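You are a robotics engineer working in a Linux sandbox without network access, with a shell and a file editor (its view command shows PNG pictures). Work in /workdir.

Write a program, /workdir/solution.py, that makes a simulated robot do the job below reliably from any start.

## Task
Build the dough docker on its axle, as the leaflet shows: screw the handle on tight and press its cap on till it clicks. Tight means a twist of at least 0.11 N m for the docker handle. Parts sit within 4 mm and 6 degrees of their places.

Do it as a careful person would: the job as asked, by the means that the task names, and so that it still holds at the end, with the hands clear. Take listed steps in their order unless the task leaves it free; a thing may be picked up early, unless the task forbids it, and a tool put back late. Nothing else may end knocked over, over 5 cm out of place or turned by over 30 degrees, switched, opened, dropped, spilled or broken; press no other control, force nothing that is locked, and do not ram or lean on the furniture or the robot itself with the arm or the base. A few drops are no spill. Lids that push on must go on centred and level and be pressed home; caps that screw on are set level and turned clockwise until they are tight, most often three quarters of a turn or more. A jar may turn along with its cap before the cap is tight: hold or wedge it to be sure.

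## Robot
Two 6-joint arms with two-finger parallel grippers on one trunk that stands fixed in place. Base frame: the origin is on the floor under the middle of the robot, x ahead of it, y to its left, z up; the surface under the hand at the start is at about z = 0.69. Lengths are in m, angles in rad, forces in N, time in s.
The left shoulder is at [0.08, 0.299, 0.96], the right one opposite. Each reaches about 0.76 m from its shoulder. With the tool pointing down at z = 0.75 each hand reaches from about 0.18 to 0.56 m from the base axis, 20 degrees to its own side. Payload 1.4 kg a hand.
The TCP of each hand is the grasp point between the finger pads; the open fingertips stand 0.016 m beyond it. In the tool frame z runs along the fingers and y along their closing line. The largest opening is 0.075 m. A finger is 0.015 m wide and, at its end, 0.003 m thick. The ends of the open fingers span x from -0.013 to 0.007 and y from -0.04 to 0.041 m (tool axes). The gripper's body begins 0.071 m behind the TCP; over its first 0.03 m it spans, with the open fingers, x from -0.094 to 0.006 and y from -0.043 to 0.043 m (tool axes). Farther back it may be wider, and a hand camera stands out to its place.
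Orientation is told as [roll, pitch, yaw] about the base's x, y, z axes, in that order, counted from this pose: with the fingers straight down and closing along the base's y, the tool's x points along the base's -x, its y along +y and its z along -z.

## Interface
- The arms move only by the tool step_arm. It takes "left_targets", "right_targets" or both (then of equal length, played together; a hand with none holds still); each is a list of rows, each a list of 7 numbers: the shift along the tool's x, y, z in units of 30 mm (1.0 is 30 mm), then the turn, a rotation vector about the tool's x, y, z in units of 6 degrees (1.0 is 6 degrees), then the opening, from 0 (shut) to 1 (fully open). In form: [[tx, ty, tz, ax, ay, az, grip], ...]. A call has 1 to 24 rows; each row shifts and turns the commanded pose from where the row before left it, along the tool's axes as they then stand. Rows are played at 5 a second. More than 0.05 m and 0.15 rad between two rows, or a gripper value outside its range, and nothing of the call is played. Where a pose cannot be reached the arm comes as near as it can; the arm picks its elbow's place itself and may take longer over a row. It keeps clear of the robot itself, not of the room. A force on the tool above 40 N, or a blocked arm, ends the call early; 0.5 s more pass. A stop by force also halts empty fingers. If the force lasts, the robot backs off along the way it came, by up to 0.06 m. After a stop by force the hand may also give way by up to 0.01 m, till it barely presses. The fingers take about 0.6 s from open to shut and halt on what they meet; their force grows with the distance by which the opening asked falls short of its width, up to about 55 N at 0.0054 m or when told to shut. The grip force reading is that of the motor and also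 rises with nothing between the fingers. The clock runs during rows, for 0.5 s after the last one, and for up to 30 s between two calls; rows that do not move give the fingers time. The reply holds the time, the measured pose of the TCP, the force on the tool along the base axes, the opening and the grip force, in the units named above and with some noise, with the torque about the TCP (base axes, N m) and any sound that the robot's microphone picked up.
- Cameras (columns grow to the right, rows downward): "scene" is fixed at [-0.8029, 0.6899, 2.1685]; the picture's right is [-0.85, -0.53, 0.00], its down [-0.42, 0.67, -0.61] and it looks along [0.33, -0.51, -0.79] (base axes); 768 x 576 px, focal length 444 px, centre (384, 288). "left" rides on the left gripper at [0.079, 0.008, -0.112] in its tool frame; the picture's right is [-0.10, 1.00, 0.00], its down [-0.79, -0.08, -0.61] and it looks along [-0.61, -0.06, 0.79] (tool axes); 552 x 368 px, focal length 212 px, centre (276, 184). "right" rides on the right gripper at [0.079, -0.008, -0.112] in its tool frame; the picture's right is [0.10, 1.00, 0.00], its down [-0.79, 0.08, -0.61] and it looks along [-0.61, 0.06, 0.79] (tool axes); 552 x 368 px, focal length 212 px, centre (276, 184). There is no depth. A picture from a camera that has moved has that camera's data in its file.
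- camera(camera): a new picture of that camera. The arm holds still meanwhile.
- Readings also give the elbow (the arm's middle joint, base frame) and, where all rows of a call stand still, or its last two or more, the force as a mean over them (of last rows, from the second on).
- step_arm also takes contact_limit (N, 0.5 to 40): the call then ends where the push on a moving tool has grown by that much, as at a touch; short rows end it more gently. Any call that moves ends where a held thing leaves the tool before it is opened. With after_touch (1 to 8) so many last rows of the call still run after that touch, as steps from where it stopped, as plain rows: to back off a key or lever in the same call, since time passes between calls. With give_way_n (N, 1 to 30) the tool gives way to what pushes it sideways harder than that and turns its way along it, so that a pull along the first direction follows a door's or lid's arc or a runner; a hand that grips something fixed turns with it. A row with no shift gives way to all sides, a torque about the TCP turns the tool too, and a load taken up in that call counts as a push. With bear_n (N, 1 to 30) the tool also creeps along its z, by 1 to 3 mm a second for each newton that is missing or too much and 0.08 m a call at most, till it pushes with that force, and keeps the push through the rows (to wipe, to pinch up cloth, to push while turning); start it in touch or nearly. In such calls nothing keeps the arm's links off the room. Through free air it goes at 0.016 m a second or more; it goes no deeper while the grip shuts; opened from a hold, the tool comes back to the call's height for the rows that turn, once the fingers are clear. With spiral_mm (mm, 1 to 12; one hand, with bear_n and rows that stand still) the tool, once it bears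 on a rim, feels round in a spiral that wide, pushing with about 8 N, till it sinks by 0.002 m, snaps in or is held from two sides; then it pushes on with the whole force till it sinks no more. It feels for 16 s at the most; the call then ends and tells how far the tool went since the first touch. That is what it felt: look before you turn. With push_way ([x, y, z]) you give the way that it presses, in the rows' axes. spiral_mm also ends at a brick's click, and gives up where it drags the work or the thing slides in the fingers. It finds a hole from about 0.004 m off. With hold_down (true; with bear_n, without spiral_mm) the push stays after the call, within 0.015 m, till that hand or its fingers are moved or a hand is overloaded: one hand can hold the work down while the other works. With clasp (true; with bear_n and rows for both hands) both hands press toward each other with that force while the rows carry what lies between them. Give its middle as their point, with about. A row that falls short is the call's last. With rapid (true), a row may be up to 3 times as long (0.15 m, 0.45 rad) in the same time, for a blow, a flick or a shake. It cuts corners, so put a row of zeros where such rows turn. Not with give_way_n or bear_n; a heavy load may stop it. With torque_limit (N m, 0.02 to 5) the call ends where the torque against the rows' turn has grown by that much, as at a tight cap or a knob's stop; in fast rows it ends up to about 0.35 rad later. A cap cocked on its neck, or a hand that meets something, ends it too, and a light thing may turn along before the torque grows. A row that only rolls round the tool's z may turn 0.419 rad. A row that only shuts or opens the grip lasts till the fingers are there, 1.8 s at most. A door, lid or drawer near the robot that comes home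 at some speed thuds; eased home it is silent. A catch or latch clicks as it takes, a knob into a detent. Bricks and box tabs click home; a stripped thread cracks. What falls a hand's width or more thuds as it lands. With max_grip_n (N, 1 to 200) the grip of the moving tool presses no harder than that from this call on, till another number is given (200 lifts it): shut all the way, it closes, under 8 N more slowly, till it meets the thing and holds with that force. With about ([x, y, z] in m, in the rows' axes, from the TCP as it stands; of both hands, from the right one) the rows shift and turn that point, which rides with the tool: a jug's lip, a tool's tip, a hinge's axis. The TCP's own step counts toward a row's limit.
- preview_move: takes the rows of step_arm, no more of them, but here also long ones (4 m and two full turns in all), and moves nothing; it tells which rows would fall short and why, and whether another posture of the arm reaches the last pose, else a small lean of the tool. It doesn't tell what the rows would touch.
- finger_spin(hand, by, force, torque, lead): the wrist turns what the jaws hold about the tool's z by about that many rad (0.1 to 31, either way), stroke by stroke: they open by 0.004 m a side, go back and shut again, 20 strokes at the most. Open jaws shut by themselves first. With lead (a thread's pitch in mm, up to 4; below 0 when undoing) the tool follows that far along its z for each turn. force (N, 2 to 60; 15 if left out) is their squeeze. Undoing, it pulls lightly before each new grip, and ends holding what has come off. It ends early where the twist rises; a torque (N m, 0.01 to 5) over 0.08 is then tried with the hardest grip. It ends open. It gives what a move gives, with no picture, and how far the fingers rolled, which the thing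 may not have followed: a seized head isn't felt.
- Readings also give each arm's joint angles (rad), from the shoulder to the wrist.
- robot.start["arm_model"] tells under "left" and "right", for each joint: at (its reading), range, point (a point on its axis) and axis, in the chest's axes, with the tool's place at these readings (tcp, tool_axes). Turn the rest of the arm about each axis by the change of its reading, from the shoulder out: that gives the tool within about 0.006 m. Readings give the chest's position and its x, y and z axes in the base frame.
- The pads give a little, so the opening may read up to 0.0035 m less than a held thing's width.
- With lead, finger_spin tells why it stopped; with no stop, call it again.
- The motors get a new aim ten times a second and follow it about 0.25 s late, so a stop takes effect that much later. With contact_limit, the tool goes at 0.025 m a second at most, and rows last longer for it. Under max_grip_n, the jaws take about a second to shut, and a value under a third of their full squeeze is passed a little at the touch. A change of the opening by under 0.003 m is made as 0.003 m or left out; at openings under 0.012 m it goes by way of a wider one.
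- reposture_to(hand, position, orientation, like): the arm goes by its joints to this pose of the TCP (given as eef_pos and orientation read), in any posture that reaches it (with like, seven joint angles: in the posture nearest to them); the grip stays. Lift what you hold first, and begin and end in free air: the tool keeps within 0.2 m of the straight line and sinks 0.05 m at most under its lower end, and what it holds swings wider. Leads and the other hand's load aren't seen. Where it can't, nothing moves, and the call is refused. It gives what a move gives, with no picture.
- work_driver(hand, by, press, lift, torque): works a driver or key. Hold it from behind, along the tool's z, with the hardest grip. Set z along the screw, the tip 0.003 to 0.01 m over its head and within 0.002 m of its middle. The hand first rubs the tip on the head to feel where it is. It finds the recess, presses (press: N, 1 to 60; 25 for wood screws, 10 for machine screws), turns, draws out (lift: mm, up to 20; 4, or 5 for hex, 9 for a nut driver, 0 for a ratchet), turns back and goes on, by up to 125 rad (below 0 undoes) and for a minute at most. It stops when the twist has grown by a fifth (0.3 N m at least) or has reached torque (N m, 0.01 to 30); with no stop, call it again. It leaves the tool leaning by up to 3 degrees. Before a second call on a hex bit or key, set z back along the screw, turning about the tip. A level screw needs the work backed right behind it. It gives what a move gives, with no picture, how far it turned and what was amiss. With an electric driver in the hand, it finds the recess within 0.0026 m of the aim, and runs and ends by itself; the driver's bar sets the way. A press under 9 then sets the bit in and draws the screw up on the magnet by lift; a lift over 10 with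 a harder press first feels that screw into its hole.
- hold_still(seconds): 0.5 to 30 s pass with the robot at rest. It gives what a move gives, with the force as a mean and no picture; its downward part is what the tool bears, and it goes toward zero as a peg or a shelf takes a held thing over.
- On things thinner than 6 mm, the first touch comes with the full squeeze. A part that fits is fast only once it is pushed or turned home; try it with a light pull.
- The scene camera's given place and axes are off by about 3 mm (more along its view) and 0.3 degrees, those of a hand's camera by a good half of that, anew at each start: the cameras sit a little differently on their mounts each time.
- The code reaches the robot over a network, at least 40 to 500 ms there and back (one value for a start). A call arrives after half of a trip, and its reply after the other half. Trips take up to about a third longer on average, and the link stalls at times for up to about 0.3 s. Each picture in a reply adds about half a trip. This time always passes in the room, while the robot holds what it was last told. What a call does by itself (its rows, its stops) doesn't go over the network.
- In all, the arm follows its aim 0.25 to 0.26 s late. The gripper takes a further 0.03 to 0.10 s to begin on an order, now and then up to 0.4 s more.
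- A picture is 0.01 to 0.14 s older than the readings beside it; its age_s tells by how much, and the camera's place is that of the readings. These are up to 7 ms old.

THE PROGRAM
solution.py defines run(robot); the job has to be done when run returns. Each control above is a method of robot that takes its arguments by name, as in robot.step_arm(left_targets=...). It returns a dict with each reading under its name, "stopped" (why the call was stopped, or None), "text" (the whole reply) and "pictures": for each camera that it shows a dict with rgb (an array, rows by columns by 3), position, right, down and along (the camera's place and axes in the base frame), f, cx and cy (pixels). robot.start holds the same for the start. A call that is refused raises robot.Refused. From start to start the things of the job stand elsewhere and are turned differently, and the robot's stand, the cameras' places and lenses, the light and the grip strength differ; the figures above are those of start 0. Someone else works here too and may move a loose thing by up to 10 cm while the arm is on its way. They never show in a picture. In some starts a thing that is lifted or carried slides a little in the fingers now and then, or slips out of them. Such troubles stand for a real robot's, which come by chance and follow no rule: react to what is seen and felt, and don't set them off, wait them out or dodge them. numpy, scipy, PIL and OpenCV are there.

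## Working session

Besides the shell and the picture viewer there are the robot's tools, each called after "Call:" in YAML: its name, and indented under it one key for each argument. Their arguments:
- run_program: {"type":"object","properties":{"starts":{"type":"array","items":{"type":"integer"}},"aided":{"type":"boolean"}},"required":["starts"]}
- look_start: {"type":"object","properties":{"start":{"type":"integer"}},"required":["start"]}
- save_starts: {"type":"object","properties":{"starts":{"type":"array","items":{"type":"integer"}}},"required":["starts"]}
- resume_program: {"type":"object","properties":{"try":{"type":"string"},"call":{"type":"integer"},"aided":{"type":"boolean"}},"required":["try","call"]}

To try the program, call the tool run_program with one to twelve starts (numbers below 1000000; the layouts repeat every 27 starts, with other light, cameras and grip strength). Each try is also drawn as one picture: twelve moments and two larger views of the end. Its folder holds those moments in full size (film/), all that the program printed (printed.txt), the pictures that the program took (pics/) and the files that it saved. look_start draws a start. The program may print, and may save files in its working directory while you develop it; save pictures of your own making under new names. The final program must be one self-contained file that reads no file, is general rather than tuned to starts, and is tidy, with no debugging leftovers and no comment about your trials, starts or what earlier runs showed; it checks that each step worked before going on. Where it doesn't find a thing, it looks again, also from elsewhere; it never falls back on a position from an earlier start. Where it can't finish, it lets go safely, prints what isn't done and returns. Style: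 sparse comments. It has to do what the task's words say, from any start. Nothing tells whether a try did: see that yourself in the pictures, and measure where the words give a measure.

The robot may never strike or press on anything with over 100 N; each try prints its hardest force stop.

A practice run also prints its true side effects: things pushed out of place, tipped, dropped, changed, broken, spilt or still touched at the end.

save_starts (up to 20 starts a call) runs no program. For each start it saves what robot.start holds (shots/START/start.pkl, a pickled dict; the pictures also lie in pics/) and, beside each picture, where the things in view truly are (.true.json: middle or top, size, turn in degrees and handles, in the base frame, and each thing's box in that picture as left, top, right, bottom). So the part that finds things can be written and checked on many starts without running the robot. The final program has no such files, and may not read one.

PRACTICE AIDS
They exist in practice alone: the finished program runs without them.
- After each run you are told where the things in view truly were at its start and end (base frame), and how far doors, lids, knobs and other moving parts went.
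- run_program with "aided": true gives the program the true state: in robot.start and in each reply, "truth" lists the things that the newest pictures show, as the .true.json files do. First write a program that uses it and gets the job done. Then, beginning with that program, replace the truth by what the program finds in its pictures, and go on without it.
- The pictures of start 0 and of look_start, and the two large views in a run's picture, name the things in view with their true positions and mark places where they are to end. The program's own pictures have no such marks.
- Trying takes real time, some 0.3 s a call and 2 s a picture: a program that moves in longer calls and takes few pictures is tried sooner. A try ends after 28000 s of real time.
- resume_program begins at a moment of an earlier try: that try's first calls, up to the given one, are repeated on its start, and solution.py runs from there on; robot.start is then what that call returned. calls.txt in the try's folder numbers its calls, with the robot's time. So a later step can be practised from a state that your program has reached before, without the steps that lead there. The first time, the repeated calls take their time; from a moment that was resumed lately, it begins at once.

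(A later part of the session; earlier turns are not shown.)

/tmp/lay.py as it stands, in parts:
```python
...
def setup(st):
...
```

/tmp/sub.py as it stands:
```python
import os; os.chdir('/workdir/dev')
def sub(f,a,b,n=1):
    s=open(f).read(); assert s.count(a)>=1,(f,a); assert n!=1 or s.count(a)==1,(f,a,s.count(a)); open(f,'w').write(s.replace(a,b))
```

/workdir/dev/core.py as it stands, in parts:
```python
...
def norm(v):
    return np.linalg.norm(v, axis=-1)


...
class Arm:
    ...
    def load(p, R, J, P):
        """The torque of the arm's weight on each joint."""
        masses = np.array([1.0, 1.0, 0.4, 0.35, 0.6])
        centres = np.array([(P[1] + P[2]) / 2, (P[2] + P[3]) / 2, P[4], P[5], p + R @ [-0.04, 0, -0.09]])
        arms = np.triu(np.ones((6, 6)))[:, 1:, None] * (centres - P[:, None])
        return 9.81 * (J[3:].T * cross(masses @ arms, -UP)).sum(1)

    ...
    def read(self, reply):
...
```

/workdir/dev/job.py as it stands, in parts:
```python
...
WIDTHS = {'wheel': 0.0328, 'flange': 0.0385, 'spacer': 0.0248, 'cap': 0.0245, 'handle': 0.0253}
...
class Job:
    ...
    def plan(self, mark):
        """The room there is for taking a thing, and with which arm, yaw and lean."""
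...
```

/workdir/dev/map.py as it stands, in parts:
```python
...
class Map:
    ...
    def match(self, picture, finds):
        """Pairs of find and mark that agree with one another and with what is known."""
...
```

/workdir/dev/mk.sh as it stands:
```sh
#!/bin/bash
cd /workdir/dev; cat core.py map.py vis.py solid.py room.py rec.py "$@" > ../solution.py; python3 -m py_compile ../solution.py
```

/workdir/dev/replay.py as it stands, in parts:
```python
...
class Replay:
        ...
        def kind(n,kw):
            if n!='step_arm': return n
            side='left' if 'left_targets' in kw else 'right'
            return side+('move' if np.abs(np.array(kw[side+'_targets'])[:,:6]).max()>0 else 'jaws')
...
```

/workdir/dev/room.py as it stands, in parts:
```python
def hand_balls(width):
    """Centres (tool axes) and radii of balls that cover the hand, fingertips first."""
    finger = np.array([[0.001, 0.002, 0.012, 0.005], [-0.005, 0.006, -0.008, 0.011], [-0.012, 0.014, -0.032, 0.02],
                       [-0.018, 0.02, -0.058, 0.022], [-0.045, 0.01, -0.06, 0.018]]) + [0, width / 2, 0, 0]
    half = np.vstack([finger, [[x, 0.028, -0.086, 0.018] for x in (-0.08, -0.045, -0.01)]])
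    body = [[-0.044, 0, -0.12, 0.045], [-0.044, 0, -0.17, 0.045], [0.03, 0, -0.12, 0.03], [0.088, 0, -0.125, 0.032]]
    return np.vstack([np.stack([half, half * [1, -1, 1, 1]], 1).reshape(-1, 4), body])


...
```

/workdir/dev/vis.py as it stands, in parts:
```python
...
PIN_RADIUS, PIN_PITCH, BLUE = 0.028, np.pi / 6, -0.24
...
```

```bash
cd /workdir; python3 - <<'E'
import pickle,numpy as np
L=pickle.load(open('runs/031_start12/log.pkl','rb'))
np.set_printoptions(precision=4,suppress=True,linewidth=200)
for i in range(709,731):
    n,kw,r=L[i]
    rows=kw.get('left_targets') or kw.get('right_targets') or []
    if n!='camera': print(i,n,len(rows),np.array(r['left_eef_pos']),np.array(r['left_orientation']),np.array(r['left_contact_force']),np.array(r['left_joint angles']), r['left_width'], np.array(r['left_ft_torque']))
    elif r.get('truth'):
        print('    ',[(t['name'],np.round(t['centre'],4).tolist()) for t in r['truth'] if 'axle' in t['name'] or 'flange' in t['name'] or 'board' in t['name']])
E
```

```text
709 step_arm 2 [0.3611 0.1931 0.9122] [-0.133 -0.225 -0.751] [-1.3 -0.3 -0.1] [ 0.288  0.227  0.     1.829  0.942  1.353 -0.463] 0.0403 [-0.01 -0.01  0.  ]
710 step_arm 12 [0.326  0.2268 0.9289] [-0.135 -0.23  -0.747] [ 1.1 -0.2  1.1] [ 0.208  0.054  0.     1.958  0.998  1.337 -0.539] 0.0403 [0.05 0.   0.05]
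     [('end flange', [0.254, 0.225, 0.706]), ('end flange', [0.36, 0.19, 0.779])]
712 step_arm 24 [0.2753 0.2184 0.7907] [-0.011 -0.473 -1.147] [-10.8   5.3  17.6] [ 0.232  0.019  0.     2.672  0.157  1.194 -0.862] 0.0507 [-1.25 -1.99  0.27]
713 step_arm 5 [0.2783 0.2169 0.7881] [ 0.009 -0.492 -1.164] [-12.4   7.9  21.3] [ 0.229  0.028  0.     2.686  0.112  1.187 -0.871] 0.0507 [-1.55 -2.42  0.35]
714 step_arm 7 [0.2779 0.2173 0.7879] [ 0.009 -0.491 -1.161] [-10.    6.6  18.8] [ 0.229  0.028  0.     2.688  0.112  1.189 -0.869] 0.0507 [-1.38 -2.27  0.25]
     [('end flange', [0.254, 0.225, 0.706]), ('end flange', [0.361, 0.188, 0.78])]
716 step_arm 16 [0.3071 0.2064 0.7798] [ 0.155 -0.627 -1.284] [-4.6  2.7  5.5] [ 0.206  0.11   0.     2.744 -0.185  1.119 -0.918] 0.0512 [-0.59 -0.81  0.08]
717 step_arm 24 [0.2561 0.2378 0.7483] [-0.035 -0.511 -1.093] [ 0.4 -0.3  0.7] [ 0.117  0.183  0.     2.813 -0.131  1.133 -0.923] 0.0512 [-0.01 -0.03 -0.02]
718 step_arm 19 [0.2235 0.2421 0.7272] [-0.157 -0.431 -1.036] [0.5 0.6 0.4] [ 0.117  0.3    0.     2.824 -0.122  1.134 -0.923] 0.0512 [0.01 0.01 0.01]
719 step_arm 11 [0.2511 0.2351 0.7341] [-0.098 -0.475 -1.077] [ 0.3 -0.1 -1.1] [ 0.133  0.288  0.     2.773 -0.127  1.131 -0.922] 0.0512 [-0.01  0.02  0.01]
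720 step_arm 5 [0.2448 0.234  0.7332] [-0.11  -0.468 -1.079] [ 0.2  0.1 -0.7] [ 0.141  0.286  0.     2.784 -0.126  1.131 -0.92 ] 0.0512 [-0.01  0.03 -0.03]
721 step_arm 6 [0.2465 0.234  0.7313] [-0.115 -0.462 -1.075] [-1.1  0.8  0.7] [ 0.141  0.304  0.     2.772 -0.126  1.131 -0.918] 0.0512 [ 0.01 -0.03 -0.07]
722 step_arm 4 [0.2476 0.2343 0.7291] [-0.124 -0.457 -1.07 ] [-1.1 -0.2  1.5] [ 0.14   0.323  0.     2.759 -0.124  1.131 -0.918] 0.0512 [ 0.01  0.01 -0.02]
723 step_arm 3 [0.2458 0.2347 0.7269] [-0.134 -0.45  -1.065] [-0.4  0.   1.4] [ 0.138  0.337  0.     2.758 -0.122  1.133 -0.918] 0.0512 [ 0.01  0.03 -0.02]
724 step_arm 4 [0.2465 0.2347 0.725 ] [-0.14  -0.447 -1.061] [-0.7 -0.5  1.3] [ 0.138  0.351  0.     2.749 -0.122  1.133 -0.918] 0.0512 [ 0.04 -0.02  0.04]
725 step_arm 3 [0.2482 0.2345 0.7245] [-0.14  -0.447 -1.061] [-0.9  0.3  0.3] [ 0.138  0.358  0.     2.742 -0.122  1.133 -0.918] 0.0512 [ 0.03 -0.04  0.  ]
726 step_arm 5 [0.2465 0.2346 0.7236] [-0.145 -0.444 -1.059] [0.3 0.1 3.3] [ 0.138  0.363  0.     2.742 -0.12   1.133 -0.918] 0.0512 [ 0.03 -0.04  0.03]
727 step_arm 3 [0.2463 0.2342 0.7235] [-0.145 -0.444 -1.061] [0.2 0.4 3.7] [ 0.14   0.363  0.     2.742 -0.122  1.133 -0.918] 0.0512 [ 0.02 -0.07  0.02]
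728 step_arm 3 [0.2463 0.2343 0.7232] [-0.144 -0.443 -1.063] [0.5 1.  8.1] [ 0.141  0.367  0.     2.742 -0.124  1.133 -0.918] 0.0512 [ 0.03 -0.2   0.01]
729 step_arm 4 [0.2464 0.2342 0.7231] [-0.144 -0.443 -1.063] [-1.1  1.6  9.8] [ 0.141  0.367  0.     2.742 -0.124  1.133 -0.918] 0.0512 [ 0.05 -0.23 -0.01]
     [('end flange', [0.266, 0.22, 0.707]), ('end flange', [0.371, 0.185, 0.779])]
```

View /tmp/v148.png

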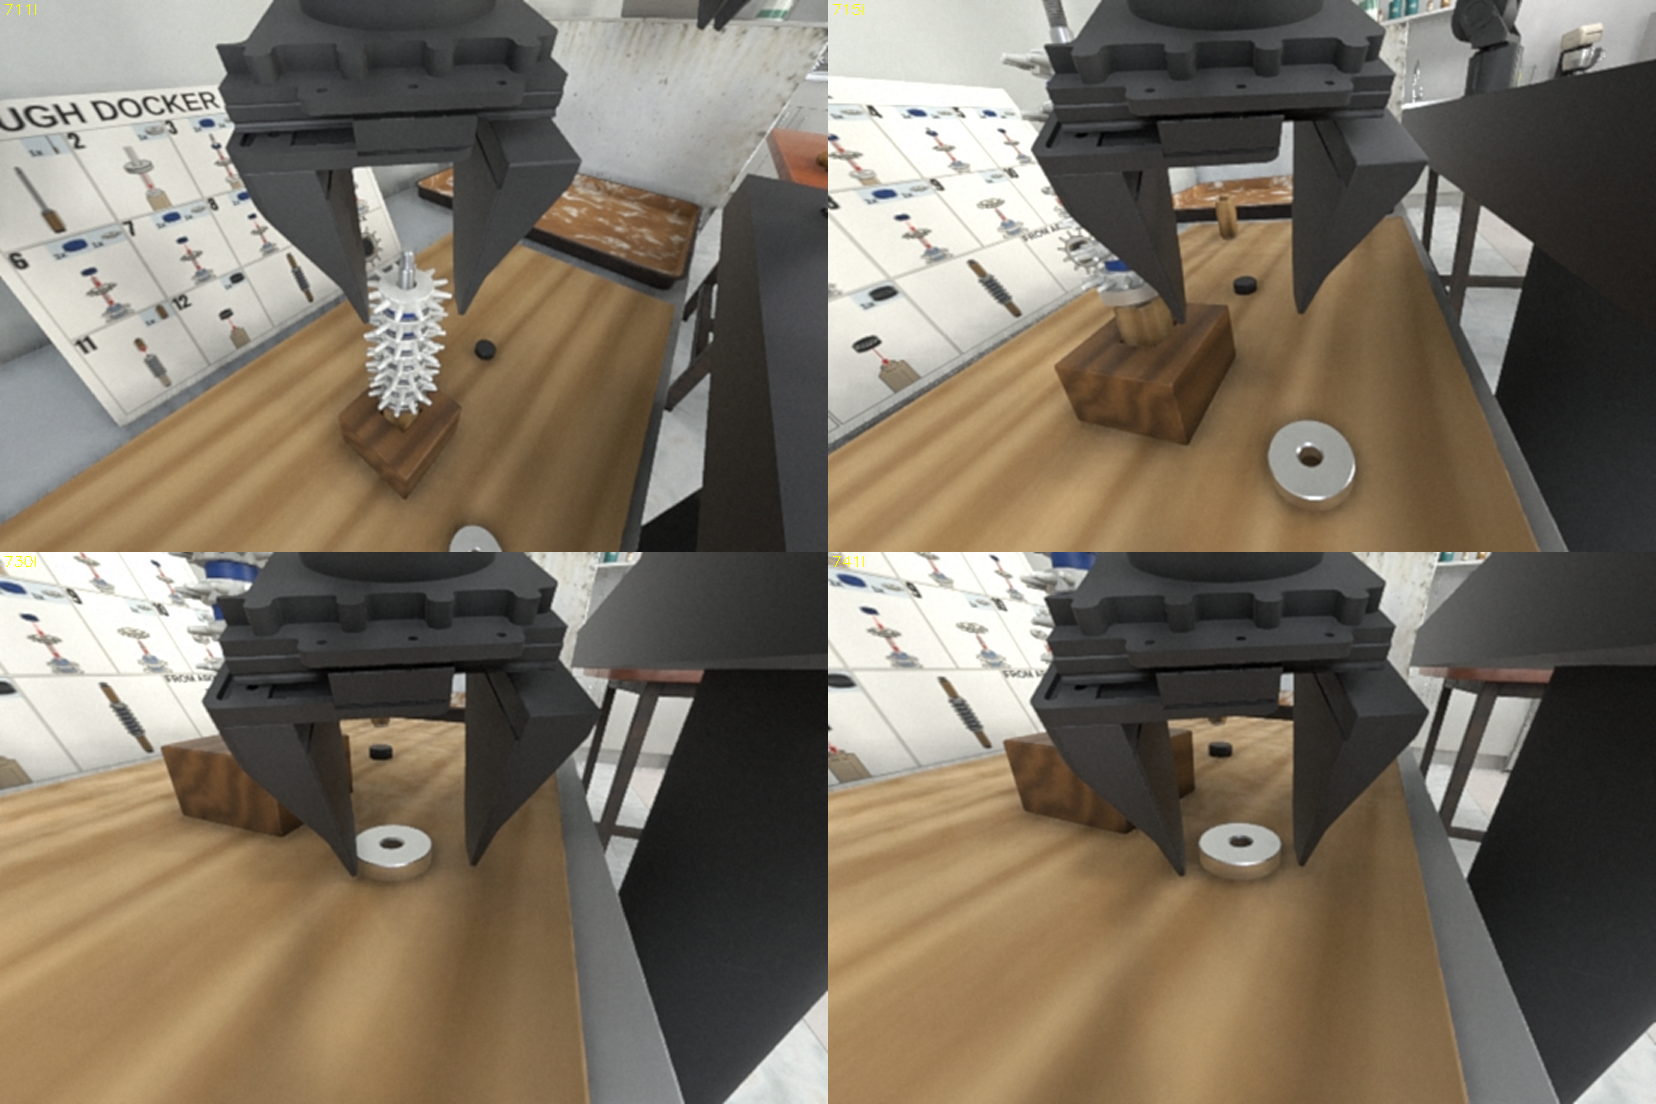

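```bash
cd /workdir; cat > /tmp/t60.py <<'E'
import pickle,numpy as np,glob,sys,re
np.set_printoptions(precision=3,suppress=True,linewidth=200)
allf=[]
for b in sys.argv[1:]:
  for d in sorted(glob.glob('runs/%s_start*'%b)):
    try: L=pickle.load(open(d+'/log.pkl','rb'))
    except Exception: continue
    notes={}
    for l in open(d+'/notes.txt'):
        m=re.match(r'\[(\d+)\] +(\S+)',l)
        if m: notes.setdefault(int(m[1]),m[2])
    out=[]
    for i,(n,kw,r) in enumerate(L):
        if n!='step_arm': continue
        s='left' if 'left_targets' in kw else 'right'
        rows=np.array(kw[s+'_targets'])
        if len(kw)>1 or not np.abs(rows[:,:6]).any(): continue
        f=np.linalg.norm(r[s+'_contact_force'])
        long=np.abs(rows[:,:3]).sum()*0.03>0.03
        if long:
            allf.append(f)
            if f>6:
                j=min(k for k in notes if k>=i)
                out.append('%d:%s%.0f z%.3f %s'%(i,s[0],f,r[s+'_eef_pos'][2],notes[j]))
    print(d[5:],'; '.join(out[:12]))
print(np.percentile(allf,[50,90,99,99.5]))
E
python3 /tmp/t60.py 031 028 027
```

```text
031_start12 712:l21 z0.791 solid; 714:l22 z0.788 solid; 716:l8 z0.780 STOP
031_start19 485:l7 z0.718 land
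031_start20 341:l7 z0.727 land; 812:r6 z0.724 land
031_start39 
031_start46 
031_start47 
028_start12 
028_start19 
028_start20 
028_start35 468:l7 z0.720 land
028_start39 727:r6 z0.745 hook
028_start46 
028_start47 423:l7 z0.726 land; 434:l6 z0.727 land
028_start8 
027_start32 
027_start35 
027_start37 172:r6 z0.720 land; 757:l7 z0.726 land
027_start39 
027_start44 
027_start46 45:l7 z0.726 land
027_start47 265:l7 z0.730 land
027_start48 366:r6 z0.720 set; 823:l10 z0.701 hook; 824:l8 z0.701 hook; 825:l11 z0.701 hook; 826:l9 z0.701 hook; 827:l9 z0.701 hook
027_start49 
027_start51 284:l6 z0.722 land; 350:l6 z0.722 land; 354:l7 z0.721 land; 488:r6 z0.720 land
027_start52 
027_start53 496:l6 z0.729 land
[1.738 3.213 4.709 5.222]
```

```bash
cd /workdir; for d in runs/0[123]*_start*; do [ -f $d/notes.txt ] || continue; n=$(grep -c "^\[[0-9]*\] shut" $d/notes.txt); e=$(tail -1 $d/notes.txt | cut -c1-40); [ $n -ge 8 ] && echo "$(basename $d) picks=$n $(grep -h "TROUBLE.*slipped\|DROPPED" $d/notes.txt | sed -E 's/\[([0-9]+)\] (TROUBLE|DROPPED) the (\w+).*/\3@\1/' | tr '\n' ' ') | $e"; done
```

```text
011_start27 picks=12  | [157] shut p [0.4125 0.1425 0.9553] yaw 
015_start0 picks=17 spacer@302 wheel@396  | [504] TROUBLE no free place to set a thi
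016_start2 picks=8  | [343] END
016_start3 picks=15  | [432] END
017_start1 picks=24  | [2167] END
017_start2 picks=27 wheel@1562 wheel@1668  | [1994] END
017_start3 picks=20 spacer@587  | [1300] END
017_start4 picks=19  | [1277] END
017_start5 picks=15  | [952] END
017_start7 picks=22 wheel@530  | [1330] END
019_start1 picks=23  | [912] END
019_start3 picks=22 spacer@330  | [778] END
021_start29 picks=24  | [1044] END
021_start31 picks=24 spacer@297  | [963] END
021_start32 picks=18  | [730] END
021_start33 picks=14  | [588] END
021_start34 picks=23  | [989] END
021_start36 picks=19  | [830] END
021_start38 picks=18  | [883] END
021_start40 picks=23  | [844] END
021_start41 picks=23  | [1046] END
021_start42 picks=24 wheel@614  | [952] END
021_start43 picks=24 flange@600  | [799] END
021_start45 picks=19 wheel@293  | [822] END
025_start35 picks=16  | [1475] END ['thread a wheel', 'thread a 
025_start37 picks=35  | [1378] END []
025_start39 picks=22 wheel@201 wheel@508  | [1029] END []
025_start44 picks=22  | [876] END []
025_start46 picks=19  | [781] END []
025_start47 picks=19  | [764] END []
025_start48 picks=25  | [1141] END []
025_start49 picks=23  | [1608] END ['set the cap on', 'press it 
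025_start50 picks=21  | [899] END []
025_start51 picks=19  | [757] END []
025_start52 picks=20 wheel@315  | [925] END []
025_start53 picks=15  | [546] END ['thread a spacer', 'thread a 
027_start32 picks=20  | [770] END []
027_start35 picks=18  | [684] END ['thread a flange', 'set the h
027_start37 picks=24  | [1030] END []
027_start39 picks=14  | [823] END ['thread a wheel', 'thread a f
027_start44 picks=23 wheel@629  | [895] END []
027_start46 picks=19  | [808] END []
027_start47 picks=27 wheel@152  | [1012] END []
027_start48 picks=28  | [1259] END []
027_start49 picks=25  | [914] END []
027_start51 picks=20  | [791] END []
027_start52 picks=19  | [767] END []
027_start53 picks=22  | [835] END []
028_start12 picks=14 spacer@223  | [619] END ['thread a wheel', 'thread a f
028_start19 picks=21  | [868] END []
028_start20 picks=14 spacer@130  | [1524] END ['thread a spacer', 'thread a
028_start35 picks=19  | [800] END []
028_start39 picks=13  | [1540] END ['thread a wheel', 'thread a 
028_start46 picks=16 wheel@361  | [1320] END ['thread a wheel', 'thread a 
028_start47 picks=16  | [1552] END ['thread a wheel', 'thread a 
028_start8 picks=19  | [820] END []
029_start12 picks=8  | [187] END
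029_start19 picks=8  | [218] END
030_start20 picks=8  | [311] END
031_start12 picks=25 flange@93 spacer@189 flange@928  | [1330] END ['thread a flange', 'set the 
031_start19 picks=19  | [810] END []
031_start20 picks=21  | [863] END []
031_start39 picks=21 spacer@343 wheel@467  | [868] END []
031_start46 picks=18  | [819] END []
031_start47 picks=20  | [855] END []
```

```bash
cd /workdir; ls runs/031_start12/film | head -30; python3 - <<'E'
from PIL import Image
import glob
fs=sorted(glob.glob('/workdir/runs/031_start12/film/*'))
for f in fs[:20]: print(f, Image.open(f).size)
E
```

```text
00_0s.png
01_48s.png
02_131s.png
03_225s.png
04_361s.png
05_695s.png
06_861s.png
07_1182s.png
08_1456s.png
09_1792s.png
10_2450s.png
11_2580s.png
/workdir/runs/031_start12/film/00_0s.png (640, 400)
/workdir/runs/031_start12/film/01_48s.png (640, 400)
/workdir/runs/031_start12/film/02_131s.png (640, 400)
/workdir/runs/031_start12/film/03_225s.png (640, 400)
/workdir/runs/031_start12/film/04_361s.png (640, 400)
/workdir/runs/031_start12/film/05_695s.png (640, 400)
/workdir/runs/031_start12/film/06_861s.png (640, 400)
/workdir/runs/031_start12/film/07_1182s.png (640, 400)
/workdir/runs/031_start12/film/08_1456s.png (640, 400)
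/workdir/runs/031_start12/film/09_1792s.png (640, 400)
/workdir/runs/031_start12/film/10_2450s.png (640, 400)
/workdir/runs/031_start12/film/11_2580s.png (640, 400)
```

View /workdir/runs/031_start12/film.png

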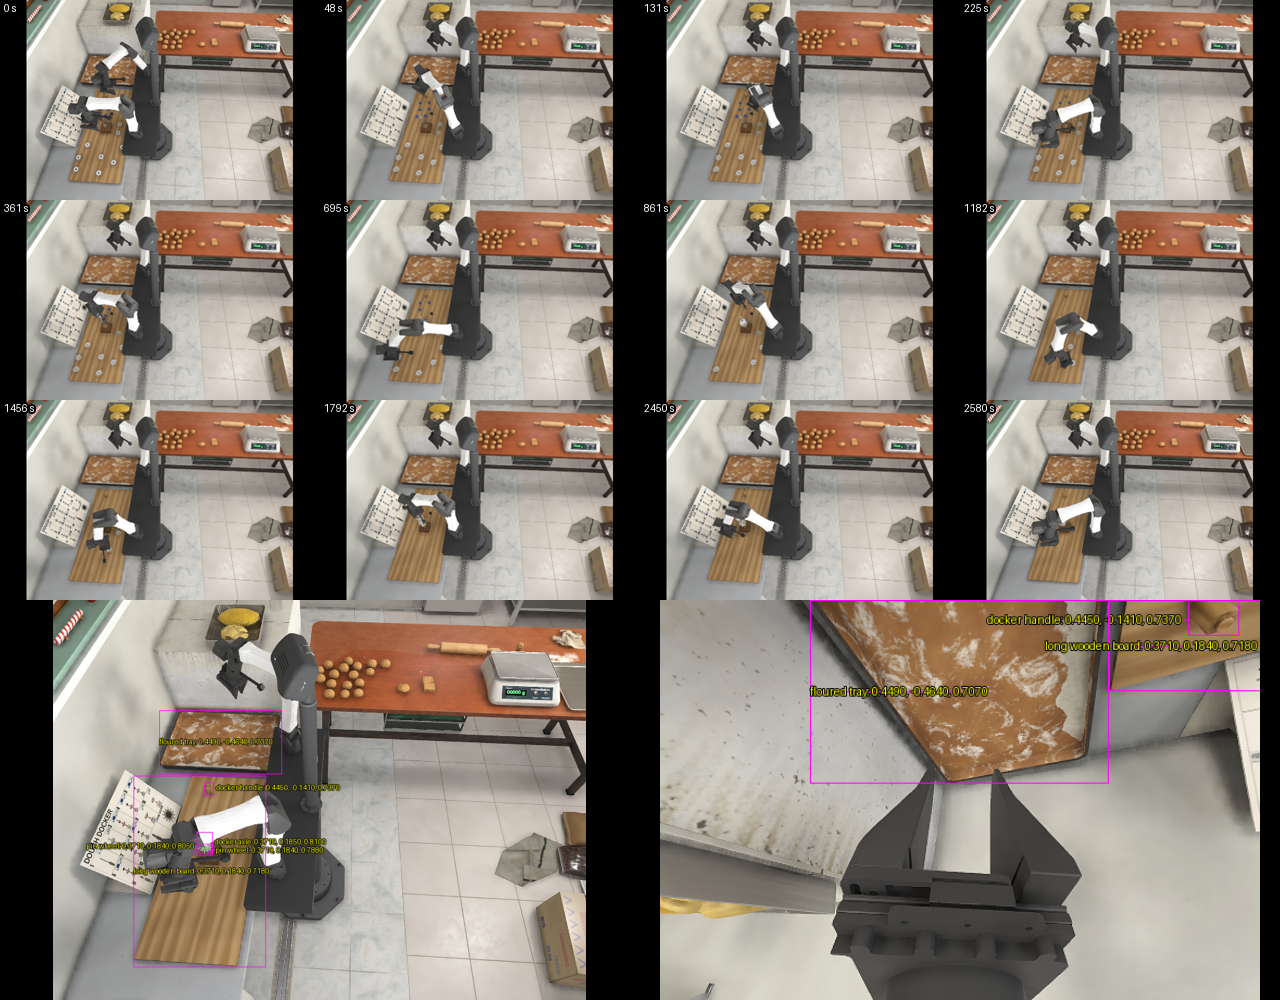

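```bash
cd /workdir; tail -12 runs/031_start12/notes.txt | cut -c1-220; cat runs/031_start12/printed.txt | cut -c1-200 | head; tail -5 runs/031_start12/calls.txt | cut -c1-200
```

```text
[1319] mate (-0.3 1.1 7.8) (-0.2 0.5 7.2) 13.2/4,0/0.1/[-0.7] 10.2/10,0/2.2/[-0.2] 10.1/20,0/3.2/[0.4]
[1319] TROUBLE the flange does not go on
[1320] put [0.477  0.24   0.7065] -0.3027 0.022
[1323]    held 0.5639 [-0.0451  0.1693  0.    ] 0.0 0.2618 w 0.0372 TRUE flange d=[  7.5 -10.8  -0.2] yaw -52.0 tilt 1
[1323]    middle left 0.7488
[1323]    solid block 0.6661 [ 1.7 10.9]
[1323] look left 2 0 
[1326] set 11.9/0,0/0.1/[-6.6] 11.5/22,0/6.7/[-0.2]
[1329]    solid block 0.664 [ 0.7 11.5]
[1329]    target 0.4237 (np.True_, array([ 0.215 , -3.3015]))
[1329] look left 2 1 1.7583
[1330] END ['thread a flange', 'set the handle on', 'tighten it', 'press the cap on']
Stopped: the flange does not go on.
Not done: thread a flange, set the handle on, tighten it, press the cap on.
                                                                                                                                                                                                        
1326 2569.6 s step_arm
1327 2571.2 s step_arm
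1328 2574.2 s step_arm
1329 2574.3 s camera
1330 2580.4 s step_arm
```

```bash
cd /workdir; cat /tmp/lay.py; cat /tmp/t44.py; cat /tmp/t54.py; cat dev/harness.py dev/x7.py dev/x8.py
```

```text
import pickle,re,sys,glob,json,os,time
sys.path.insert(0,'/workdir/dev'); from replay import *
G=load(); globals().update({k:v for k,v in G.items() if k[0]!='_'})
NM={'pin wheel':'wheel','spacer ring':'spacer','end flange':'flange','handle cap':'cap','docker handle':'handle'}
np.set_printoptions(precision=3,suppress=True,linewidth=200)
class Rb:
    def note(s,*a): pass
    def truth_near(s,p): return ''
def layout(st):
    T=[]
    for s in [k for k in range(200) if k%27==st]:
      for f in glob.glob(f'/workdir/shots/{s}/pics/*.true.json'):
        for t in json.load(open(f))['things']:
            if t['name'] in NM and all(norm(np.array(t['centre'])-u['centre'])>0.01 for u in T): T.append(t)
    fl=max([t['centre'] for t in T if t['name']=='end flange'],key=lambda c:c[1])
    return T,np.array([fl[0]+0.105,fl[1]-0.035,0.919])
def setup(st):
    rb=Rb(); rb.start=pickle.load(open(f'/workdir/shots/{st}/start.pkl','rb')); T,axle=layout(st)
    job=Job(rb)
    for a in job.arms: a.q=np.r_[-0.5,Room.TUCKED,1.57,0]
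    for t in T:
        m=job.map.add(NM[t['name']],t['centre']); m.spin=np.radians(t['yaw']); m.tilt=t['tilt']
        if m.kind=='handle': job.room.posts['handle']=(m.p,0.018,BOARD+0.07)
    m=job.map.add('cap',np.r_[axle[:2]+[-0.032,-0.141],0.708]); m.tilt=0
    job.eyes.tip=job.map.add('tip',axle); job.room.block=job.map.add('block',np.r_[axle[:2],BLOCK]); job.room.posts['axle']=(axle,0.012,TIP)
    return job
exec(open('/tmp/lay.py').read())
job=setup(12); arm=job.left
for m in job.map.marks:
    if m.kind in SHAPES: m.here=False
for lean in (-0.25,-0.45,-0.6):
    print(lean,[round(1e3*job.stance(arm,Mark('flange',[0.08+r,0.36,0.7065],(1,1,1)),lean)[0]) for r in np.arange(0.1,0.45,0.03)])
for kind in ('flange','wheel'):
  for x,y in ((0.175,0.25),(0.185,0.24),(0.185,0.35),(0.2,0.246),(0.2,0.344),(0.19,0.1),(0.22,0.3)):
        m=job.map.add(kind,[x,y,0.7065]); p=job.plan(m); s=''
        if p[0]<SNUG: q=job.slide_plan(m); s='slide %.4f'%q[0]+(' %s %s %s'%(q[1].side,q[2][:,2],q[3]) if q[1:] else '')
        m.here=False
        print(kind,x,y,'%.4f'%p[0],p[1:] and (p[1].side,round(float(p[2]),2),p[3]),s,flush=True)
for lean in (-0.25,-0.45,-0.6):
    arm.held=Held('wheel',PINCH,tool(0,lean).T); arm.q=arm.solve(*arm.held.carry(np.array([0.21,0.34,0.76]),0.3))
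    t=time.time(); m,yaw=job.free_spot(arm); print(lean,m.p,yaw,time.time()-t)
exec(open('/tmp/lay.py').read())
job=setup(12); arm=job.left
for m in job.map.marks:
    if m.kind in SHAPES: m.here=False
for kind in ('wheel',):
  for x,y in ((0.17,0.3),(0.175,0.25),(0.185,0.24),(0.185,0.35),(0.2,0.246),(0.2,0.344),(0.19,0.1),(0.22,0.3),(0.244,0.34),(0.236,0.251),(0.282,0.376),(0.246,0.465),(0.2,0.45),(0.2,-0.2)):
        t=time.time(); m=job.map.add(kind,[x,y,0.7065]); p=job.plan(m); s=''
        if p[0]<SNUG: q=job.slide_plan(m); s='slide %.4f'%q[0]+(' %s %s %s'%(q[1].side,q[2][:,2],q[3]) if q[1:] else '')
        m.here=False
        print(kind,x,y,'%.4f'%p[0],p[1:] and (p[1].side,round(float(p[2]),2),p[3]),s,'%.0fs'%(time.time()-t),flush=True)
"""Pictures of a logged run with a map fitted to them and tied to the truth."""
import sys,pickle,glob,os,time
sys.path.insert(0,'/workdir/dev')
from crops import *
exec(''.join(open('/workdir/dev/%s.py'%n).read() for n in('core','map','vis','solid')))
NM={'pin wheel':'wheel','spacer ring':'spacer','end flange':'flange','handle cap':'cap','docker handle':'handle','docker axle':'axle'}
np.set_printoptions(precision=4,suppress=True,linewidth=200)
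class Rb: pass
def pictures(run):
    L=pickle.load(open(glob.glob('/workdir/runs/%s*'%run)[0]+'/log.pkl','rb'))
    rb=Rb(); rb.start=L[0][2]; arms=[Arm(rb,'left'),Arm(rb,'right')]; out=[]
    for i,(n,kw,r) in enumerate(L):
        if n=='camera' and kw['camera']!='scene':
            a=arms[kw['camera']=='right']; c=r['pictures'][a.side]
            rb.camera=lambda camera:{'pictures':{camera:dict(c,rgb=cv2.imdecode(c['rgb'],1))}}
            p=a.shoot(); p.i=i; p.width=a.width; p.truth=[dict(t,kind=NM[t['name']]) for t in r.get('truth') or [] if t['name'] in NM]; out.append(p)
        elif n!='start' and 'left_eef_pos' in r or n!='start' and 'right_eef_pos' in r:
            for a in arms:
                if a.side+'_targets' in kw or kw.get('hand')==a.side: a.read(r)
    return arms,out
def calibrated(run):
    f='/tmp/cal_%s.pkl'%run; arms,P=pictures(run)
    if os.path.exists(f): th=pickle.load(open(f,'rb'))
    else:
        M=Map(arms)
        for p in P:
            p.place()
            for t in p.truth:
                c=np.array(t['centre'])
                if t['kind'] in SHAPES and c[2]<0.712 and not any(norm(m.p-c)<0.0015 for m in M.marks):
                    for m in M.marks:
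                        if norm(m.p-c)<0.015: m.here=False
                    c[2]=BOARD+SHAPES[t['kind']][2]/2; M.add(t['kind'],c,(4e-4,4e-4,2e-4))
            F=[f for f in find_parts(p) if p.width>0.045 or norm(f.uv-p.pixels(p.tcp))>45]
            for k,m in M.match(p,F).items(): p.seen.append((m,F[k].uv,0.15+0.6*F[k].misfit))
            M.pictures.append(p); M.adjust(2)
        M.adjust(3); th=[a.theta for a in arms]; pickle.dump(th,open(f,'wb'))
    for a,t in zip(arms,th): a.theta=t
    for p in P: p.place()
    return arms,P
def outline(p,f):
    if isinstance(f,Outline): return f.samples[:,:2],(255,0,0)
    pts=[]
    for c in f.layers:
        m=cv2.resize(c,None,fx=4,fy=4)>0.5; e=m&~cv2.erode(m.astype(np.uint8),np.ones((3,3))).astype(bool)
        pts.append((np.argwhere(e)[::7,::-1]+0.5)/4-0.5+f.patch.uv[0,0])
    return np.vstack(pts),(255,0,0)


def run(robot):
    robot = Rec(robot)
    job = Job(robot); eyes = job.eyes
    try:
        job.attempt(eyes.survey)
        job.lost += [(kind, eyes.tip.p) for kind in job.due]
        job.attempt(job.clear_block)
        job.note('CLEARED')
        for m in job.map.marks: job.note('mark', m.kind, m.hits, m.here, m.p, m.spin, job.truth(m.p))
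        def hard():
            for _ in range(4):
                job.recount()
                marks = [m for m in job.map.marks if m.here and m.kind in SHAPES and job.plan(m)[0] < SNUG]
                if not marks: return
                job.note('HARD', [(m.kind, m.p) for m in marks])
                plan = job.choose(marks)
                if plan:
                    job.pick(*plan); job.put(plan[1])
        job.attempt(hard)
        job.attempt(job.recount)
    except Exception:
        import traceback; robot.note(traceback.format_exc())
    robot.note('END', Counter(m.kind for m in job.map.marks if m.here)); robot.save(); print(' ' * 2500)


def run(robot):
    robot = Rec(robot)
    job = Job(robot); eyes = job.eyes
    try:
        job.attempt(eyes.survey)
        def test(mark):
            gap, arm, yaw, lean = job.plan(mark)
            kind, R = mark.kind, tool(yaw, lean)
            job.approach(mark, arm, R, mark.p - R @ grip_point(kind), 0.018 if kind == 'wheel' else opening(kind))
            job.misses.pop()
            p = job.straddle(arm, mark, yaw, lean)
            arm.jaws(0, max_grip_n=35)
            job.note('shut', kind, arm.width, (arm.place_of(grip_point(kind)) - p) * 1e3, arm.force, 'OK' if abs(arm.width - WIDTHS[kind]) < 0.002 else 'BAD')
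            arm.release(opening(kind)); job.rise(arm)
            job.sight(arm, mark); job.note('after', job.truth(mark.p))
        job.lost += [(kind, eyes.tip.p) for kind in job.due]; job.recount()
        marks = sorted(job.map.of('wheel') + job.map.of('flange'), key=lambda m: norm(m.p - job.left.base))
        for mark in marks[4:6] + marks[3::-1] + marks[:2]:
            try:
                job.recover()
                if mark.here: test(mark)
            except Trouble as t:
                job.note('TROUBLE', t)
    except Exception:
        import traceback; robot.note(traceback.format_exc())
    robot.note('END'); robot.save(); print(' ' * 2500)
```

```bash
cd /workdir; cat > /tmp/t61.py <<'E'
exec(open('/tmp/lay.py').read())
for st in range(int(sys.argv[1]),27,2):
    job=setup(st); tip=job.eyes.tip
    job.room.posts['stack']=(tip.p,PIN_RADIUS,0.9)
    out=[]
    for m in job.map.marks:
        if m.kind in WIDTHS and norm((m.p-tip.p)[:2])<0.17:
            p=job.plan(m)
            if p[0]<0.02: out.append('%s(%.2f %.2f) %.0f %s'%(m.kind[0],*(m.p-tip.p)[:2],p[0]*1e3,p[1:] and '%s%.1f/%.2f'%(p[1].side[0],p[2],p[3])))
    print(st,'; '.join(out),flush=True)
E
(python3 /tmp/t61.py 0 > /tmp/a0.txt & python3 /tmp/t61.py 1 > /tmp/a1.txt; wait); sort -n /tmp/a0.txt /tmp/a1.txt > /tmp/before.txt
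PYTHONPATH=/tmp python3 - <<'E'
from sub import *
sub('room.py',"""    half = np.vstack([finger, [[x, 0.028, -0.086, 0.018] for x in (-0.08, -0.045, -0.01)]])
""","""    rails = [[x, y, -0.083, 0.018] for x, y in ((-0.083, 0.011), (-0.083, 0.032), (-0.047, 0.031), (-0.01, 0.028))]
    half = np.vstack([finger, rails])
""")
E
dev/mk.sh job.py
(python3 /tmp/t61.py 0 > /tmp/a0.txt & python3 /tmp/t61.py 1 > /tmp/a1.txt; wait); sort -n /tmp/a0.txt /tmp/a1.txt > /tmp/after.txt; paste -d'\n' /tmp/before.txt /tmp/after.txt
```

```text
0 f(-0.10 0.04) 19 l-0.8/0.38; w(-0.08 0.12) 16 l-1.2/0.30
0 f(-0.10 0.04) 17 l-0.6/0.38; w(-0.08 0.12) 16 l-1.2/0.30
1 s(-0.02 -0.14) 16 r0.5/0.35
1 s(-0.02 -0.14) 16 r0.5/0.35; w(-0.03 0.10) 17 l-1.1/0.38
2 s(0.06 -0.10) 17 l-0.2/0.48
2 s(0.06 -0.10) 17 l-0.2/0.48
3 
3 
4 s(0.00 -0.12) 18 l-0.2/0.55
4 s(0.00 -0.12) 18 l-0.2/0.55
5 f(-0.10 0.04) 19 l-0.8/0.38; w(0.02 0.10) 19 l-1.7/0.38
5 f(-0.10 0.04) 17 l-0.6/0.38; w(0.02 0.10) 19 l-1.7/0.48
6 s(0.11 -0.11) 18 l-0.1/0.60; s(-0.03 -0.12) 19 l1.0/0.38; c(-0.03 -0.14) 19 l0.8/0.52
6 s(0.11 -0.11) 18 l-0.1/0.60; w(0.04 0.09) 18 l-1.9/0.48; s(-0.03 -0.12) 19 l1.0/0.38; c(-0.03 -0.14) 19 l0.8/0.52
7 w(-0.00 0.10) 17 l-1.7/0.38; s(0.08 -0.06) 17 r1.5/0.50
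7 
8 f(-0.10 0.04) 16 r1.2/0.35; w(0.01 0.07) 17 l-1.6/0.60; f(-0.10 -0.04) 17 l-1.3/0.38; c(-0.03 -0.14) 20 l-2.6/0.38
8 f(-0.10 0.04) 16 r1.2/0.35; w(0.01 0.07) 15 l-1.1/0.70; f(-0.10 -0.04) 17 l-1.3/0.38; c(-0.03 -0.14) 20 l-2.6/0.38
9 f(-0.10 0.04) 19 l-0.8/0.38; w(-0.07 0.12) 18 l-0.8/0.38; s(0.08 -0.05) 20 r1.5/0.70
9 f(-0.10 0.04) 17 l-0.6/0.38; w(-0.07 0.12) 18 l-0.8/0.38; s(0.08 -0.05) 20 r1.5/0.70
10 
10 s(0.03 -0.07) 18 r1.9/0.60
11 f(-0.10 0.04) 19 l-0.8/0.38; w(0.04 0.07) 19 l-1.6/0.60
11 f(-0.10 0.04) 17 l-0.6/0.38; w(0.04 0.07) 15 l-1.6/0.60
12 f(-0.10 0.04) 16 r1.2/0.35; f(-0.10 -0.05) 17 l-1.2/0.38
12 f(-0.10 0.04) 16 r1.2/0.35; f(-0.10 -0.05) 17 l-1.2/0.38
13 s(0.11 -0.11) 19 r0.5/0.60
13 s(0.11 -0.11) 19 r0.5/0.60; s(-0.02 -0.08) 17 l0.8/0.60
14 s(0.01 -0.14) 19 l-0.8/0.38
14 s(0.01 -0.14) 19 l-0.8/0.38
15 s(0.07 -0.06) 18 r1.6/0.60
15 
16 
16 w(-0.03 0.10) 19 l-1.1/0.38; s(-0.01 -0.07) 18 l1.0/0.70
17 s(0.07 -0.00) 0 l1.0/0.00
17 s(0.07 -0.00) 0 l1.0/0.00
18 f(-0.10 0.04) 19 l-0.8/0.38; w(-0.06 0.13) 19 l-0.9/0.38
18 f(-0.10 0.04) 17 l-0.6/0.38; w(-0.06 0.13) 19 l-0.9/0.38; s(0.03 -0.08) 17 r2.0/0.50
19 f(-0.10 0.04) 16 r1.2/0.35; f(-0.10 -0.04) 17 l-1.3/0.38
19 f(-0.10 0.04) 16 r1.2/0.35; f(-0.10 -0.04) 17 l-1.3/0.38
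20 f(-0.10 0.04) 19 l-0.8/0.38; w(-0.03 0.10) 18 l-1.3/0.38
20 f(-0.10 0.04) 17 l-0.6/0.38; w(-0.03 0.10) 18 l-1.3/0.38; s(-0.01 -0.11) 20 l0.3/0.38
21 
21 w(0.08 0.06) 18 l-1.7/0.55; s(-0.04 -0.08) 18 r1.2/0.50
22 
22 
23 
23 
24 f(-0.10 0.04) 19 l-0.8/0.38
24 f(-0.10 0.04) 17 l-0.6/0.38
25 f(-0.10 0.04) 19 l-0.8/0.38; w(-0.03 0.09) 18 l-1.3/0.48
25 f(-0.10 0.04) 17 l-0.6/0.38; w(-0.03 0.09) 17 l-1.3/0.48
26 w(-0.12 0.11) 18 l-1.0/0.38; s(0.05 -0.01) -8 l0.9/0.00
26 w(-0.12 0.11) 18 l-1.0/0.38; s(0.05 -0.01) -8 l0.9/0.00
```

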